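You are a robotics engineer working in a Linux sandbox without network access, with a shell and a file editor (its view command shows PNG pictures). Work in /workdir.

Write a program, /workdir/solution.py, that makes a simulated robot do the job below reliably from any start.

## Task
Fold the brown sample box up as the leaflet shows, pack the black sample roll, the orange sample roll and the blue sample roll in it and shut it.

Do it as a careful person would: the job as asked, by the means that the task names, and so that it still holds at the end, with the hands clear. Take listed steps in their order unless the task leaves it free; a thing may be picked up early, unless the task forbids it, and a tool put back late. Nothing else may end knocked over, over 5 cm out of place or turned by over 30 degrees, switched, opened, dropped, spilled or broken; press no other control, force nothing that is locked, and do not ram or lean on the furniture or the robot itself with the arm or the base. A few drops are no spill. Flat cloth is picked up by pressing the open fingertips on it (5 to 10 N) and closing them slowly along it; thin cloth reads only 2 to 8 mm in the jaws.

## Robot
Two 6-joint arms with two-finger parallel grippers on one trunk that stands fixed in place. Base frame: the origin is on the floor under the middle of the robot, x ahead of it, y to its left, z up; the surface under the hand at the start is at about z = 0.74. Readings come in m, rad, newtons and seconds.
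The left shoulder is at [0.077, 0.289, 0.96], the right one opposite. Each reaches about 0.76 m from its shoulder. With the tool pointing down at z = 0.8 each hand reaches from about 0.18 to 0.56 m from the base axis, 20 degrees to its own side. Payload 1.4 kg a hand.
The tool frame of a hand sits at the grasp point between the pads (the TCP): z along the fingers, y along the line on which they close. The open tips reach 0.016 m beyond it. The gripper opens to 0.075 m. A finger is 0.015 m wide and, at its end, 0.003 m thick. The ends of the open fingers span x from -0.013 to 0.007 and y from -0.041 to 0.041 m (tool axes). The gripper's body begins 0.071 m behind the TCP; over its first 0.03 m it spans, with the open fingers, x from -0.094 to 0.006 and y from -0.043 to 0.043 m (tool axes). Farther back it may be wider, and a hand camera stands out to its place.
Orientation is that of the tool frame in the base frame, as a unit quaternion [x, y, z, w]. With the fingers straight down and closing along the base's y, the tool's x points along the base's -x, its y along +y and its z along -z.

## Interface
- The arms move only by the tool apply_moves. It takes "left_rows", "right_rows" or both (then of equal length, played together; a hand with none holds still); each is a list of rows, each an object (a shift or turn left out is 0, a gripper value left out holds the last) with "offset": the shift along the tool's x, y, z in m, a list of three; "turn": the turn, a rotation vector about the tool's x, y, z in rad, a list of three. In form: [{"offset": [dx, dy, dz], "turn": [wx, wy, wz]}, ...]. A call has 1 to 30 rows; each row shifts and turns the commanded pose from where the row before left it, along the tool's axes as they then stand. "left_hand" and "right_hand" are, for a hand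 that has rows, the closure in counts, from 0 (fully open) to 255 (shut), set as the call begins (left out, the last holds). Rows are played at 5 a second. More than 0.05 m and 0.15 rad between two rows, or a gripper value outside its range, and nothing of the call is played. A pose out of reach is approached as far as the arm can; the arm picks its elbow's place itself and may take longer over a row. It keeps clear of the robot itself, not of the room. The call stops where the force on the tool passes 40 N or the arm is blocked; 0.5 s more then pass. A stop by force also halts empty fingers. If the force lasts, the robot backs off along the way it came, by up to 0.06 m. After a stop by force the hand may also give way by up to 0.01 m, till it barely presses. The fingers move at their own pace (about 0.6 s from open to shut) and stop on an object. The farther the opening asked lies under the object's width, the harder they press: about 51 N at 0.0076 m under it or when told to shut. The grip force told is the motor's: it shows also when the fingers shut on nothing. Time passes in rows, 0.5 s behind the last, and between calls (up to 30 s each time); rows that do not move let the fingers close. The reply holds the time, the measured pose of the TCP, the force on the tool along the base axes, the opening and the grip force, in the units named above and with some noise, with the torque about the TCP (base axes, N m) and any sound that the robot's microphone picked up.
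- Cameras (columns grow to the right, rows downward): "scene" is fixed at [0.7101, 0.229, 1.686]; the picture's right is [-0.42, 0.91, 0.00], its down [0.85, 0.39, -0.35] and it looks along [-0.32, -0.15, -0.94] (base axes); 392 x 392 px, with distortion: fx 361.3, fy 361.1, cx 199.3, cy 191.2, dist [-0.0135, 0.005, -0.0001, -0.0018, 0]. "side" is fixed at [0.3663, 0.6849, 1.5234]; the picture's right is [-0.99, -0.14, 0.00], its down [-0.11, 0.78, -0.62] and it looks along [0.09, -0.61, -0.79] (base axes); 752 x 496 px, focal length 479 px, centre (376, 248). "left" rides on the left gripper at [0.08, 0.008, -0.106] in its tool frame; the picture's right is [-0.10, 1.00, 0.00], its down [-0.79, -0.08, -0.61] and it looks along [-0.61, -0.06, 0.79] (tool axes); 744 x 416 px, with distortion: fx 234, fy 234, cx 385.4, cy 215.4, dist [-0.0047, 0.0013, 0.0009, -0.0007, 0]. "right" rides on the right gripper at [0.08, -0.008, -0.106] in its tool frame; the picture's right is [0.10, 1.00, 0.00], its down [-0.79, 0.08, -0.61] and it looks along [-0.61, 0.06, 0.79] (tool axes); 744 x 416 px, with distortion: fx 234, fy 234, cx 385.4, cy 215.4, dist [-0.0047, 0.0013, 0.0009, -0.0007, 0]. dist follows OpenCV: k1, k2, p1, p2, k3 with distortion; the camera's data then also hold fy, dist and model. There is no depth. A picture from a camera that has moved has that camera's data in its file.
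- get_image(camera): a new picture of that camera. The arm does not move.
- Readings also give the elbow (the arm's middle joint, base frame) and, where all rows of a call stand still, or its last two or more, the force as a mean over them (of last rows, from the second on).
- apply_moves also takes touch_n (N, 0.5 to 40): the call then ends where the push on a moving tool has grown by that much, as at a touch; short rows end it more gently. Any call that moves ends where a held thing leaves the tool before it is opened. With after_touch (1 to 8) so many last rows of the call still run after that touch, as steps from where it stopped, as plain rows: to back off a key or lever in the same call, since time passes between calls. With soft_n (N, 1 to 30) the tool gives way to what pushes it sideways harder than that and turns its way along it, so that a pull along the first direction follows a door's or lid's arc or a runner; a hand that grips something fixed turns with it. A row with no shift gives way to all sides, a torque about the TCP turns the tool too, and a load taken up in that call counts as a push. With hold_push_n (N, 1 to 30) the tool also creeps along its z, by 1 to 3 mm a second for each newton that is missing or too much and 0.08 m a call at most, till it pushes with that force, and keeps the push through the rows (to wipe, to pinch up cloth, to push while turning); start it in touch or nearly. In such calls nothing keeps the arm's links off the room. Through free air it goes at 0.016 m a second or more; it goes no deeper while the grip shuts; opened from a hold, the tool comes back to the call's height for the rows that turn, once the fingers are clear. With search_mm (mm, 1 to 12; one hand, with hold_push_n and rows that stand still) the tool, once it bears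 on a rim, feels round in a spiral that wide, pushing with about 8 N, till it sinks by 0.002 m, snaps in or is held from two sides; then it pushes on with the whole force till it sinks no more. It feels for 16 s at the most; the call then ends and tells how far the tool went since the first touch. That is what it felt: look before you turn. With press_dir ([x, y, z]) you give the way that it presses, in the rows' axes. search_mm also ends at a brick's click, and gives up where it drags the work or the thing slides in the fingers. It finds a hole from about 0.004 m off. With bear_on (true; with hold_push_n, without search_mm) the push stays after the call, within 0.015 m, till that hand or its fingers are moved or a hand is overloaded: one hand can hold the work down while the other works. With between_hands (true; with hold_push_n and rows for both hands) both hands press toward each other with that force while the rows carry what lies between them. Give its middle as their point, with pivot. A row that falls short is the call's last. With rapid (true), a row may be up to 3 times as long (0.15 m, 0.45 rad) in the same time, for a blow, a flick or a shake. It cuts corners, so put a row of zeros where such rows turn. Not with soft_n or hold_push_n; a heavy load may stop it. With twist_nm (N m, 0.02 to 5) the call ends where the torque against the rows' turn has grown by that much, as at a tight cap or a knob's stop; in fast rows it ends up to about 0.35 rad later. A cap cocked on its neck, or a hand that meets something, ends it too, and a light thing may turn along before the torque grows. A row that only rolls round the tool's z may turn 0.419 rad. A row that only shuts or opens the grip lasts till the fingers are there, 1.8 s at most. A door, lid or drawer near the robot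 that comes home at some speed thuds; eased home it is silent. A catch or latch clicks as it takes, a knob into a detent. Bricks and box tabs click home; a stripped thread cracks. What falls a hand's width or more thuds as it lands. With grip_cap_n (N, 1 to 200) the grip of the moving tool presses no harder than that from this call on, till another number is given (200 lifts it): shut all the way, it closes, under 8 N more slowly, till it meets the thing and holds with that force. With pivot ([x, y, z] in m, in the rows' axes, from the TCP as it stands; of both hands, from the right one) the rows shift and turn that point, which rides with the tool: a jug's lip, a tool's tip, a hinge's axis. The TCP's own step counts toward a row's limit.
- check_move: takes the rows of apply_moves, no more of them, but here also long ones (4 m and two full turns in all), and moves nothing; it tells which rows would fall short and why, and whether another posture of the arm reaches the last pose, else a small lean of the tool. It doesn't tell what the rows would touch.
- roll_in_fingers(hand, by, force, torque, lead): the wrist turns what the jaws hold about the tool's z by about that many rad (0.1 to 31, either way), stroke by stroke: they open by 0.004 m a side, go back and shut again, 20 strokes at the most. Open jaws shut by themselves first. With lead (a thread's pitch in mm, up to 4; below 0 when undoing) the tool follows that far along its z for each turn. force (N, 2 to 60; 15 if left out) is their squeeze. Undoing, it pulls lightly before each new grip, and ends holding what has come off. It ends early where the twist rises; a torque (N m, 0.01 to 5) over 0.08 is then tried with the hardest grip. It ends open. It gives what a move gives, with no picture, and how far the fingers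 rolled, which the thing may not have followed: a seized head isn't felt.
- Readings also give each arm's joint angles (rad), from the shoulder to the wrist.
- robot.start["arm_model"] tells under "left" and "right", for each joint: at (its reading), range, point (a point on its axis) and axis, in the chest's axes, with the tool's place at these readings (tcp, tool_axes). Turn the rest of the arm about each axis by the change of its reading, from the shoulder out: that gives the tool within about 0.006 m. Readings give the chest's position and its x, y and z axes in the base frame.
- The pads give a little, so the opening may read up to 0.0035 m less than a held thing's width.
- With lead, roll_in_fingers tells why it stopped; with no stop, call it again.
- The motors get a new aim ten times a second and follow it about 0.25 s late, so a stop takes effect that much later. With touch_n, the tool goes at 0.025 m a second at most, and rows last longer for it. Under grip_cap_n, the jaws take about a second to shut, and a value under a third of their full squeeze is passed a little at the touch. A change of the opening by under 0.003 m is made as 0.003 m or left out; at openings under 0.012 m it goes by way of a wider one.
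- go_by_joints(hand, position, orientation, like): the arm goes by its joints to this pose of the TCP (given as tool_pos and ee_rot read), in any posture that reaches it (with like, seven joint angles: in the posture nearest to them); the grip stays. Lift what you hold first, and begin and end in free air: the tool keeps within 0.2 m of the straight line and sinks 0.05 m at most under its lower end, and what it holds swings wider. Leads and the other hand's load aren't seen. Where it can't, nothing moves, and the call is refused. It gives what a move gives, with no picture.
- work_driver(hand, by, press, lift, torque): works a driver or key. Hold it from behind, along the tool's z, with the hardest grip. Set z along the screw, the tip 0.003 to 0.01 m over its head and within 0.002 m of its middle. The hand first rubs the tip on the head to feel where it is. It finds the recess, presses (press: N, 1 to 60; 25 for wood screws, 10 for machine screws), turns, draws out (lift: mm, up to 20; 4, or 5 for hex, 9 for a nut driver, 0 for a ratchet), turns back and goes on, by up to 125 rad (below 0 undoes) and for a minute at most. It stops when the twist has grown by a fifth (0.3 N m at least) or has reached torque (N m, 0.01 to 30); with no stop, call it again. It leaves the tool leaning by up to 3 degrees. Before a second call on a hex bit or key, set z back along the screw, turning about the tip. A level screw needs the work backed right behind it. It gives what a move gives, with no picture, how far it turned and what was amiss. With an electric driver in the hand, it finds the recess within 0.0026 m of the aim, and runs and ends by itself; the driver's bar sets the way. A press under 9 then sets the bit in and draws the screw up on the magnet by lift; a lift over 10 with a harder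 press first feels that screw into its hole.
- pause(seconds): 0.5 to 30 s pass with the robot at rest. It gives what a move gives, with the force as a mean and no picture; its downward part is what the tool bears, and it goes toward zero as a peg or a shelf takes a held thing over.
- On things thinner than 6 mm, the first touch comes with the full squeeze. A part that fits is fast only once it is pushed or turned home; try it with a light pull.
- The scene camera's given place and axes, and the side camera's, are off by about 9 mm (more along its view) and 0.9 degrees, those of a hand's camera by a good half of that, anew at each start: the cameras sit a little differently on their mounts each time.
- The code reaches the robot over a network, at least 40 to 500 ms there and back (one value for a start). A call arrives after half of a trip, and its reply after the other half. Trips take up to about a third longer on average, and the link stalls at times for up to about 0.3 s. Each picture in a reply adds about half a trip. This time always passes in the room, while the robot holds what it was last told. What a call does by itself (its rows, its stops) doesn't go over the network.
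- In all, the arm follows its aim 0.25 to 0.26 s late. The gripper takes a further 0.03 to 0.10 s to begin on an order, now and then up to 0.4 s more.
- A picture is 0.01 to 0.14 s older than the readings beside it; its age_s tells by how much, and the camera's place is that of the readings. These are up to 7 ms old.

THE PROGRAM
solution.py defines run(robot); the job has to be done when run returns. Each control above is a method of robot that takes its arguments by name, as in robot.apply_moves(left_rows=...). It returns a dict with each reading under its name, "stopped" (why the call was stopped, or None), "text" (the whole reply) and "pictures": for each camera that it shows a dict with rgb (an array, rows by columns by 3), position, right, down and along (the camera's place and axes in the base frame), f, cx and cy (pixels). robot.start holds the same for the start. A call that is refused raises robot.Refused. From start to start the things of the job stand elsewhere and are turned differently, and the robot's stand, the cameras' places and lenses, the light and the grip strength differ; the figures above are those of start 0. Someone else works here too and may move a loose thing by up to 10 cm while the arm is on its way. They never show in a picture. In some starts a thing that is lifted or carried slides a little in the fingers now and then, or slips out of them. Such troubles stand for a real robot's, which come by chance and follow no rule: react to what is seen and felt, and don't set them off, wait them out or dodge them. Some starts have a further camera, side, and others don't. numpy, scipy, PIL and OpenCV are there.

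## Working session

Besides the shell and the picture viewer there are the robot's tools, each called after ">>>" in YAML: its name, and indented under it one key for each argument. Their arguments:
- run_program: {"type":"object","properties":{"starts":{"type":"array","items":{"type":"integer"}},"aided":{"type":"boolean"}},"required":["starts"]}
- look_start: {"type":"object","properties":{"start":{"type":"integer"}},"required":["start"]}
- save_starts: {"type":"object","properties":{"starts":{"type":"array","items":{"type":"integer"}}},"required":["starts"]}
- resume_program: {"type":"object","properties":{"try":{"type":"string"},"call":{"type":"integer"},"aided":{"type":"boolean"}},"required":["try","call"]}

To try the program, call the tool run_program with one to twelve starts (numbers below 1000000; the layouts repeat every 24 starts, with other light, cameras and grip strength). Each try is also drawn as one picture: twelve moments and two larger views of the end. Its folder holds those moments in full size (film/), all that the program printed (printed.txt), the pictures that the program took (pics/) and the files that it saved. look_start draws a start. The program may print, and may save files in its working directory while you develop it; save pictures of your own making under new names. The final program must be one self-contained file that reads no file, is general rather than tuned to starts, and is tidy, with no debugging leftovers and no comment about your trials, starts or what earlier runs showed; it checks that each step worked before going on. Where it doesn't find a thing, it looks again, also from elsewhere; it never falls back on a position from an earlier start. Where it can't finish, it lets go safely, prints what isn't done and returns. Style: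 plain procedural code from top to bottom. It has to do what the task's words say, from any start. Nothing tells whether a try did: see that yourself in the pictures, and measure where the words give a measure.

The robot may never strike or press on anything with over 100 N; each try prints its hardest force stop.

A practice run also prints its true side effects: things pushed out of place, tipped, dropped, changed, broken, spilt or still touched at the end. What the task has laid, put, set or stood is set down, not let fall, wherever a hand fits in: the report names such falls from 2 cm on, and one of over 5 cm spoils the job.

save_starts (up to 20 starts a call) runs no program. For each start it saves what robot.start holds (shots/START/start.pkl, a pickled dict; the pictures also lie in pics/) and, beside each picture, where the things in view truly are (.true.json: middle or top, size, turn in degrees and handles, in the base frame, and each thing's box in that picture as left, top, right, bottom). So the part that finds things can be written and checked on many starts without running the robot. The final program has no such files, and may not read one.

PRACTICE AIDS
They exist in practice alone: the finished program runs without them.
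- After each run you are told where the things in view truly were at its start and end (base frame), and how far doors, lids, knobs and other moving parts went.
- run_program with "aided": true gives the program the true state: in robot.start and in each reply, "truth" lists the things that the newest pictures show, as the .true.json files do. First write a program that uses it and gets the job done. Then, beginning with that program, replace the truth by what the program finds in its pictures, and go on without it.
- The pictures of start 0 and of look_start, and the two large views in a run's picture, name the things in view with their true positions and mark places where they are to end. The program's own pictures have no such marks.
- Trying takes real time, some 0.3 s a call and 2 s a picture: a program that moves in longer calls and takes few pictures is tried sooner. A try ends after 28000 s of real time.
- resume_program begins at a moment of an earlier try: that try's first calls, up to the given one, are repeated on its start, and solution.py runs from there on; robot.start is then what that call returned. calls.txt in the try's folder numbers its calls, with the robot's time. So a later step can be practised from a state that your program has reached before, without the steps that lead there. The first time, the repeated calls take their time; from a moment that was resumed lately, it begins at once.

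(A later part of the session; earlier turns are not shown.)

```bash
cd /workdir; cut -c1-165 runs/066_start3/out.txt
```

```text
3 t7  survey  box[458,199,0] e[-14,1,1]
6 t7 ready  box[458,199,0] e[-14,1,1]
relax [-2,0,0] 5.4
[6,6,-3]
  locate black [390,-215,740] e [-6,0,0]
  locate orange [480,-200,740] e [-5,4,0]
  locate blue [630,-140,740] e [-8,2,0]
11 t14 == 1 find the rolls a0 cpu7:  box[458,199,0] e[-14,1,1]
  see_roll 14 black [408,-221,719] e [12,-6,-21]
  see_roll 17 black [410,-221,716] e [14,-6,-23]
20 t26  pick_roll black  box[458,199,0] e[-14,1,1]
27 t34  set_roll_down  box[458,199,0] e[-14,1,1]
  see_roll 30 orange [500,-211,722] e [15,-7,-18]
  see_roll 34 orange [498,-209,715] e [13,-5,-24]
37 t46  pick_roll orange  box[458,199,0] e[-14,1,1]
44 t55  set_roll_down  box[458,199,0] e[-14,1,1]
  see_roll 47 blue [665,-146,732] e [27,-4,-8]
  see_roll 51 blue [661,-146,733] e [23,-4,-7]
54 t66  pick_roll blue  box[458,199,0] e[-14,1,1]
61 t76  set_roll_down  box[458,199,0] e[-14,1,1]
  locate black [355,-315,740] e [-7,-3,0]
  locate orange [460,-310,740] e [-4,3,0]
  locate blue [540,-315,740] e [-8,-1,0]
65 t80 == 2 move the rolls out of the way a0 cpu8:  box[458,199,0] e[-14,1,1]
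75 t95  drag_to  box[437,172,-6] e[-7,-21,2] tip[88,-75,70] w55.1 F[-1,1,-2]
84 t106  drag_to  box[410,180,1] e[-2,-4,-1] tip[84,81,69] w55.1 F[0,1,-2]
92 t121  hold_down  box[410,179,1] e[4,15,1] tip[-103,-41,-3] w0.0 F[-5,-3,19]
102 t136  nudge_blank LS4/-0 box[408,181,2] tilt4 e[6,-4,-1] tip[122,21,40] w34.0 F[1,0,-1]
120 t174  heave_blank LS35/31 RS79/88 box[405,179,1] e[10,-4,0] tip[82,17,23] w2.0 F[-7,0,3]
120 t174  carry_for RS79/88 box[405,179,1] e[10,-4,0] tip[82,17,23] w2.0 F[-7,0,3]
125 t202  overbend RS89 RFE-15/-1 RBE-15/-1 box[408,177,2] e[7,-2,-1] tip[82,17,23] w2.0 F[-5,0,1]
126 t205  carry_for  box[482,132,5] e[8,-2,0] tip[81,16,27] w2.0 F[-2,0,1]
129 t207  let_go RFE-15/-6 box[482,132,5] e[7,0,0] tip[81,34,62] w25.2 F[2,0,-1]
140 t228  take LS LS45/31 box[484,132,5] e[-3,-5,-1] tip[-97,-1,15] w2.0 F[0,1,1]
143 t233  carry_for LS89/86 box[411,97,55] e[-8,-17,0] tip[-77,2,24] w2.0 F[1,-2,2]
148 t260  overbend LFE-14/1 LBE-15/-0 box[400,88,56] e[3,-8,-1] tip[-87,4,24] w2.0 F[1,6,2]
149 t264  carry_for  box[412,85,-4] e[-9,-5,-1] tip[-81,-1,22] w2.0 F[3,-1,2]
152 t267  let_go  box[412,85,-4] e[-7,-3,-1] tip[-87,2,62] w25.2 F[1,0,-1]
155 t275  overlook  box[412,85,-4] e[-3,-8,-1] tip[-4,3,127] w75.0 F[0,0,-1]
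155 t275 == 3 fold the side walls up a0 cpu22: LS89 RS87 LFE-14 RFE-15 LBE-15 RBE-15 box[412,85,-4] e[-3,-8,-1]
161 t289  hold_down  box[412,85,-4] e[4,8,1] tip[-3,-118,0] w0.0 F[0,-1,18]
170 t299  take LBE LBE3/-14 box[408,85,-2] e[8,-6,-3] tip[-87,111,18] w2.0 F[-1,1,2]
176 t324  overbend LBE91/151 box[414,87,-5] e[-10,-6,-1] tip[-47,80,18] w2.0 F[7,-3,-2]
179 t326  let_go  box[414,87,-5] e[-5,-7,0] tip[-48,84,62] w25.2 F[-2,-1,-1]
189 t338  take RBE RBE1/-15 box[416,87,-5] e[-9,2,-1] tip[84,112,17] w2.2 F[-2,0,1]
195 t362  overbend RBE89/149 box[410,90,-3] e[2,-5,-1] tip[48,81,20] w2.0 F[-5,0,3]
198 t365  let_go  box[410,90,-3] e[-3,-9,-1] tip[43,87,59] w25.2 F[4,-1,-2]
204 t376  overlook  box[409,90,-3] e[11,9,0] tip[-69,2,129] w75.0 F[0,1,1]
204 t376 == 4 fold the back ears in a0 cpu27: LS89 RS88 LFE-14/-13 RFE-15 LBE90/92 RBE89/92 box[409,90,-3] e[11,9,0]
214 t395  take LS  box[409,89,-3] e[-9,-4,-1] tip[-83,30,18] w2.0 F[0,0,1]
215 t398  carry_for  box[389,-13,15] e[-11,-7,0] tip[-81,30,20] w2.0 F[1,2,2]
218 t400  let_go  box[389,-13,15] e[-10,-7,-1] tip[-83,32,59] w30.1 F[-1,2,-2]
224 t410  hold_down  box[389,-13,15] e[-2,-10,-1] tip[-4,118,1] w0.0 F[-1,3,21]
234 t422  take LFE LFE4/-13 box[385,-16,14] e[-4,4,3] tip[-87,-113,17] w2.0 F[-1,-1,0]
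240 t446  overbend LFE87/144 box[386,-16,14] e[2,10,2] tip[-56,-91,18] w2.0 F[1,-1,-1]
243 t448  let_go  box[386,-16,14] e[2,0,2] tip[-42,-79,65] w25.0 F[-1,0,-2]
251 t460  take RFE RFE4/-14 box[390,-16,15] e[-3,13,0] tip[85,-111,17] w2.0 F[-1,0,0]
257 t484  overbend RFE91/140 BW6/2 box[390,-15,15] tilt5 e[-8,20,-1] tip[67,-97,24] w2.0 F[7,2,-1]
260 t487   LOOK False q[0.84] BW-0/2 box[390,-16,15] e[-8,21,-1] tip[36,-89,61] w25.2 F[4,2,0]
260 t487  let_go  box[390,-16,15] e[-8,21,-1] tip[36,-89,61] w25.2 F[4,2,0]
266 t497  overlook  box[390,-16,15] e[-1,-12,-1] tip[-29,-18,128] w75.0 F[-1,2,0]
266 t497 == 5 fold the front ears in a0 cpu34: LS88 RS89 LFE85/84 RFE89/87 LBE90 RBE89 FW0/3 box[390,-16,15] e[-1,-12,-1]
277 t516  take LS  box[390,-15,16] e[0,13,2] tip[-81,-46,18] w2.0 F[-1,-1,0]
281 t534  carry_for FW30/28 box[393,40,8] e[-3,15,2] tip[-79,-46,22] w2.0 F[2,2,-1]
284 t537  let_go  box[393,40,8] e[0,14,3] tip[-87,-28,53] w30.1 F[-4,-6,0]
287 t546  overlook  box[393,40,8] e[3,-3,1] tip[0,-44,129] w75.0 F[-2,-2,-1]
287 t546 == 6 raise the front wall a0 cpu37: LS86 RS89 LFE85 RFE88 LBE90 RBE89/91 FW30/32 box[393,40,8] e[3,-3,1]
295 t560  hold_down  box[393,40,8] e[-2,-11,-1] tip[-6,34,1] w0.0 F[-3,2,26]
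   | 309 ap stopped in row 5 (right hand): the force on the tool passed its limit at 40 N (t 
Trouble when trying to roll the inner wall over: stopped in row 5 (right hand): the force on the tool passed its limit at 40 N (the readings are from after the stop)
315 t585  let_all_go FW50/31 WT48/-1 IW22/-0 box[394,50,9] e[11,-5,-1]
318 t592  survey WT48/6 IW22/7 box[394,50,9] e[-21,22,1]
321 t601  overlook WT48/41 IW22/37 box[394,50,9] e[3,-9,-1] tip[-40,-54,116] w75.0 F[-1,2,0]
327 t616  hold_down WT48/38 IW22/33 box[394,50,9] e[-4,-8,-1] tip[-5,34,2] w0.0 F[-1,2,28]
   | 331 ap stopped in row 3 (right hand): the force on the tool passed its limit at 52 N (t 
Trouble when trying to roll the inner wall over: stopped in row 3 (right hand): the force on the tool passed its limit at 52 N (the readings are from after the stop)
337 t629  let_all_go WT48/38 IW22/33 box[394,52,9] e[14,3,0]
340 t636  survey WT48/39 IW22/34 box[394,52,9] e[-12,-1,0]
343 t646  overlook WT48/36 IW22/38 box[394,52,9] e[3,-8,-1] tip[-63,-74,111] w75.0 F[-1,2,0]
350 t659  hold_down WT48/35 IW22/37 box[394,52,9] e[0,-9,-1] tip[-7,38,-2] w0.0 F[-2,1,28]
   | 376 ap  heard: click, click
378 t695  press_wall_top LS90 LFE90 FW90 WT80/68 IW101/112 box[401,58,10] e[3,-6,-1] tip[-34,-76,27] w9.2 F[-4,-2,8]
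384 t705  overlook WT79/65 IW100/94 box[401,60,10] e[4,-9,-1] tip[-61,-77,107] w75.0 F[0,-2,0]
384 t705 == 7 roll the inner wall over a2 cpu59: LS90/88 RS90/88 LFE90 RFE90 LBE90 RBE89 FW89 WT79/86 IW100/94 LID-0?/-3 box[401,60,10] e[4,-9,-1]
394 t723  take floor WT79/86 IW102/94 box[401,60,10] e[8,4,1] tip[2,-82,18] w8.7 F[-3,0,0]
406 t737  take FL WT78/86 IW102/94 LID0/-5 FL15/0 box[398,45,10] tilt22 e[13,11,1] tip[-1,301,-1] w2.0 F[1,0,0]
414 t777  overbend WT78/86 IW102/94 BW37/2 LID30/-5 FL-2/0 box[399,62,10] e[10,2,1] tip[0,188,193] w2.0 F[-4,0,0]
417 t780  let_go WT78/86 IW102/94 BW32/35 LID17/11 box[399,62,10] e[-3,-8,-1] tip[-23,209,220] w25.2 F[-3,0,-2]
420 t785  overlook WT78/86 IW102/94 box[399,62,10] e[2,-10,-1] tip[-6,86,195] w74.8 F[-2,1,-1]
420 t785 == 8 raise the back wall a0 cpu62: LS90 RS90 LFE90 RFE90 LBE90 RBE89 FW90 WT78/86 IW102/94 BW32 LID17/14 box[399,62,10] e[2,-10,-1]
423 t793  carry_for WT78/86 IW102/94 BW22/32 box[390,47,29] e[13,8,1] tip[-1,-83,20] w8.7 F[-3,0,1]
434 t806  take RW WT78/86 IW102/94 BW30/32 RW10/-0 box[389,47,29] e[-2,-8,-1] tip[94,211,118] w2.0 F[0,0,0]
439 t845  overbend WT78/86 IW102/94 BW37/32 RW91/-0 box[388,46,29] e[-1,-7,-1] tip[72,183,140] w2.0 F[1,-2,0]
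442 t848  let_go WT78/86 IW102/94 BW32 RW88 box[388,46,29] e[-9,-4,-1] tip[78,195,184] w25.2 F[1,0,-2]
445 t856  overlook WT78/86 IW102/94 box[388,46,29] e[1,-11,-1] tip[-11,104,189] w75.0 F[-1,2,0]
448 t866  carry_for WT78/86 IW102/94 box[409,57,-21] e[6,-2,1] tip[0,-80,21] w8.7 F[1,0,1]
459 t879  take LW WT79/86 IW102/94 BW28 LW14/6 box[408,56,-21] e[-2,-2,-3] tip[-95,208,118] w2.0 F[-2,-1,2]
464 t887  overbend WT78/86 IW102/94 BW36/29 LW57/6 box[409,57,-22] e[-3,-3,-2] tip[-82,179,142] w2.0 F[1,-3,-2]
467 t889  let_go WT78/86 IW102/94 box[409,57,-22] e[-2,-6,-1] tip[-102,184,184] w25.0 F[0,0,-3]
470 t895  overlook WT78/86 IW102/94 box[409,57,-22] e[-5,-10,-1] tip[-46,90,200] w75.0 F[-2,0,-1]
473 t904  carry_for WT77/86 IW103/94 BW26/29 box[414,51,9] e[14,4,1] tip[-2,-84,20] w8.7 F[-2,-2,0]
484 t917  take LW WT77/86 IW103/94 BW31/29 LW67/57 box[413,50,9] e[-10,-4,-2] tip[-84,199,127] w2.2 F[-2,1,0]
489 t955  overbend WT77/86 IW103/94 BW36/29 LID26/19 LW88/57 box[417,52,9] e[-14,-6,-2] tip[-76,172,144] w2.0 F[5,-1,2]
492 t957  let_go WT77/86 IW103/94 BW32/27 LID17/19 LW82 box[417,52,9] e[-8,-9,-1] tip[-83,184,182] w25.2 F[-2,1,-2]
495 t964  overlook WT77/86 IW103/94 box[417,52,9] e[3,-10,-1] tip[-12,91,186] w74.8 F[-1,1,-1]
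497 t968  overlook WT77/86 IW103/94 box[417,52,9] e[0,-13,-1] tip[-40,93,186] w74.8 F[2,-2,1]
499 t973  overlook WT77/86 IW103/94 box[417,52,9] e[-7,-11,-1] tip[-17,123,188] w74.8 F[1,-1,0]
To fold the lid's wings in did not work at once.
509 t985  take LW WT77/86 IW103/94 LW92/82 box[417,52,9] e[-9,-8,-1] tip[-79,200,124] w2.2 F[-1,0,0]
514 t1022  overbend WT77/86 IW103/94 LW91/82 box[418,52,9] e[-10,-8,-1] tip[-78,204,124] w2.0 F[1,0,0]
517 t1025  let_go WT77/86 IW103/94 LW87 box[418,52,9] e[-8,-5,-1] tip[-80,225,162] w25.2 F[3,-1,-1]
520 t1034  overlook WT77/86 IW103/94 box[418,52,9] e[3,-9,-1] tip[-45,76,183] w74.8 F[4,-4,1]
522 t1036  overlook WT77/86 IW103/94 box[418,52,9] e[5,-8,-1] tip[-39,72,180] w74.8 F[-2,1,0]
522 t1036 == 9 fold the lid's wings in a1 cpu94: LS90 RS90/92 LFE90 RFE90 LBE90 RBE89 FW90 WT77/86 IW103/94 BW31 LID15 FL-2? LW87/84 RW87?/91 box[418,52,9] e[5,-8,-1
533 t1049  take FL WT77/86 IW103/94 FL14/-1 box[418,52,9] e[-3,-8,-1] tip[0,245,144] w2.0 F[1,1,0]
538 t1086  overbend WT77/86 IW103/94 FL90/-1 box[418,53,9] e[-3,-9,-1] tip[1,238,126] w2.0 F[3,-4,0]
541 t1089  let_go WT77/86 IW103/94 BW27/25 box[418,53,9] e[-3,-5,-1] tip[-24,215,169] w25.2 F[0,1,-2]
544 t1094  overlook WT77/86 IW103/94 box[418,53,9] e[-1,-8,-1] tip[-1,148,179] w74.8 F[-5,2,-2]
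544 t1094 == 10 fold the lid's flap in a0 cpu97: LS90 RS90/92 LFE90 RFE90 LBE90? RBE89? FW90 WT77/86 IW103/94 BW27/25 LID14/16 FL87 LW87 RW87/90 box[418,53,9] e[-1,-
556 t1111  push_lid WT77/86 IW103/94 BW78/25 LID40/17 box[418,53,9] e[-3,4,-2] tip[-2,26,137] w0.0 F[-2,2,0]
558 t1146  leave_lid WT77/86 IW103/94 BW41/25 LID18 box[418,53,9] e[-3,4,-2]
561 t1151  overlook WT77/86 IW103/94 box[418,53,9] e[1,-7,-2] tip[-54,87,218] w74.5 F[3,-2,3]
561 t1151 == 11 stand the lid up a0 cpu99: LS90 RS90/92 LFE90 RFE90 LBE90 RBE89? FW90 WT77/86 IW103/94 BW41 LID18/15 FL87/85 LW87 RW87?/90 box[418,53,9] e[1,-7,-2]
565 t1157  let_go WT77/86 IW102/94 box[418,53,9] e[8,4,1] tip[-9,-81,57] w29.8 F[0,-1,-2]
573 t1166  take floor WT77/85 IW104/94 box[419,51,9] e[8,4,0] tip[1,-84,17] w8.7 F[0,1,1]
576 t1170  carry_for WT77/85 IW104/94 box[383,27,4] e[7,3,1] tip[2,-82,17] w8.7 F[2,1,1]
581 t1176  let_go WT76/85 IW102/94 box[382,28,4] e[8,2,1] tip[-13,-82,56] w29.8 F[-1,-1,-2]
  locate black [355,-315,740] e [-7,-3,0]
  see_roll 586 black [377,-322,722] e [15,-10,-17]
  see_roll 590 black [379,-320,721] e [17,-8,-18]
593 t1192  pick_roll black WT76/85 IW102/94 box[382,28,4] e[8,2,1] tip[-38,-349,-9] w50.3 F[-2,0,5]
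607 t1208  set_roll_down WT76/85 IW102/94 box[382,28,4] e[8,5,1]
610 t1211  overlook WT76/85 IW102/94 RW87/93 box[382,28,4] e[11,0,1] tip[-59,6,214] w75.0 F[1,0,0]
610 t1211 == 12 pack the black roll a0 cpu103: LS90 RS90?/92 LFE90 RFE90? LBE90 RBE89? FW89 WT76/85 IW102/94 BW38 LID18 FL87 LW87 RW87/93 box[382,28,4] e[11,0,1]
  locate orange [460,-310,740] e [-4,3,0]
  see_roll 615 orange [482,-322,722] e [18,-9,-18]
  see_roll 618 orange [483,-321,722] e [19,-8,-18]
621 t1227  pick_roll orange WT76/85 IW102/94 RW87/93 box[382,28,4] e[11,0,1] tip[59,-356,-7] w50.2 F[-1,0,2]
635 t1242  set_roll_down WT76/85 IW102/94 box[382,28,4] e[8,2,1]
638 t1246  overlook WT76/85 IW102/94 RW87/93 box[382,28,4] e[11,0,1] tip[-59,5,213] w75.0 F[2,2,0]
638 t1246 == 13 pack the orange roll a0 cpu104: LS90 RS90?/92 LFE90 RFE90? LBE90 RBE89? FW89 WT76/85 IW102/94 BW38 LID18 FL87/89 LW87 RW87/93 box[382,28,4] e[11,0,1]
  locate blue [540,-315,740] e [-8,-1,0]
  see_roll 643 blue [559,-304,719] e [11,10,-21]
  see_roll 647 blue [554,-300,718] e [6,14,-21]
650 t1265  pick_roll blue WT76/85 IW102/94 RW87/93 box[382,28,4] e[11,0,1] tip[132,-339,-13] w50.3 F[-2,0,4]
664 t1282  set_roll_down WT76/85 IW102/94 box[382,28,4] e[4,2,2]
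667 t1285  overlook WT76/85 IW102/94 RW87/93 box[382,28,4] e[11,-1,1] tip[-64,4,210] w75.0 F[4,5,2]
667 t1285 == 14 pack the blue roll a0 cpu105: LS90 RS90?/92 LFE90 RFE90? LBE90 RBE89? FW89 WT76/85 IW102/94 BW38 LID18 FL87/89 LW87 RW87/93 box[382,28,4] e[11,-1,1]
690 t1312  push_lid WT76/85 IW102/94 BW91/39 LID78/18 box[383,17,4] e[-3,6,-1] tip[-4,-28,54] w0.0 F[-2,5,18]
702 t1324  tuck_flap WT77/85 IW101/94 BW90/39 LID92/18 FL92/89 box[380,30,4] e[0,-7,-1] tip[-6,-19,31] w0.0 F[2,2,11]
705 t1349  leave_lid WT77/85 IW101/94 BW54/39 LID57/18 FL87/89 box[380,30,4] e[0,-7,-1]
710 t1357  overlook WT77/85 IW101/94 BW53/86 LID61/90 box[380,30,4] e[-3,2,-1] tip[-1,24,98] w74.5 F[-1,2,0]
710 t1357 == 15 shut the lid a0 cpu107: LS90 RS90/92 LFE90? RFE90? LBE88/92 RBE88 FW89? WT77/85 IW101/94 BW53/86 LID61/90 FL87 LW87 RW87/92 box[380,30,4] e[-3,2,-1]
END step 15 t1362 LS90 RS90/92 LFE90 RFE90? LBE88/92 RBE88 FW89? WT77/85 IW101?/94 BW40/86 LID42/90 FL70/89 LW87 RW87/92
```

```bash
cd /workdir && ls && wc -l src/*.py
```

```text
__pycache__
exp
log.pkl
mk
pics
runs
shots
solution.py
src
start0
tools
v
  312 src/a_arm.py
  124 src/b_box.py
  291 src/c_see.py
  236 src/d_look.py
  359 src/e_fold.py
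  113 src/f_front.py
  218 src/g_lid.py
  142 src/h_rolls.py
   92 src/i_run.py
   86 src/z_dev.py
 1973 total
```

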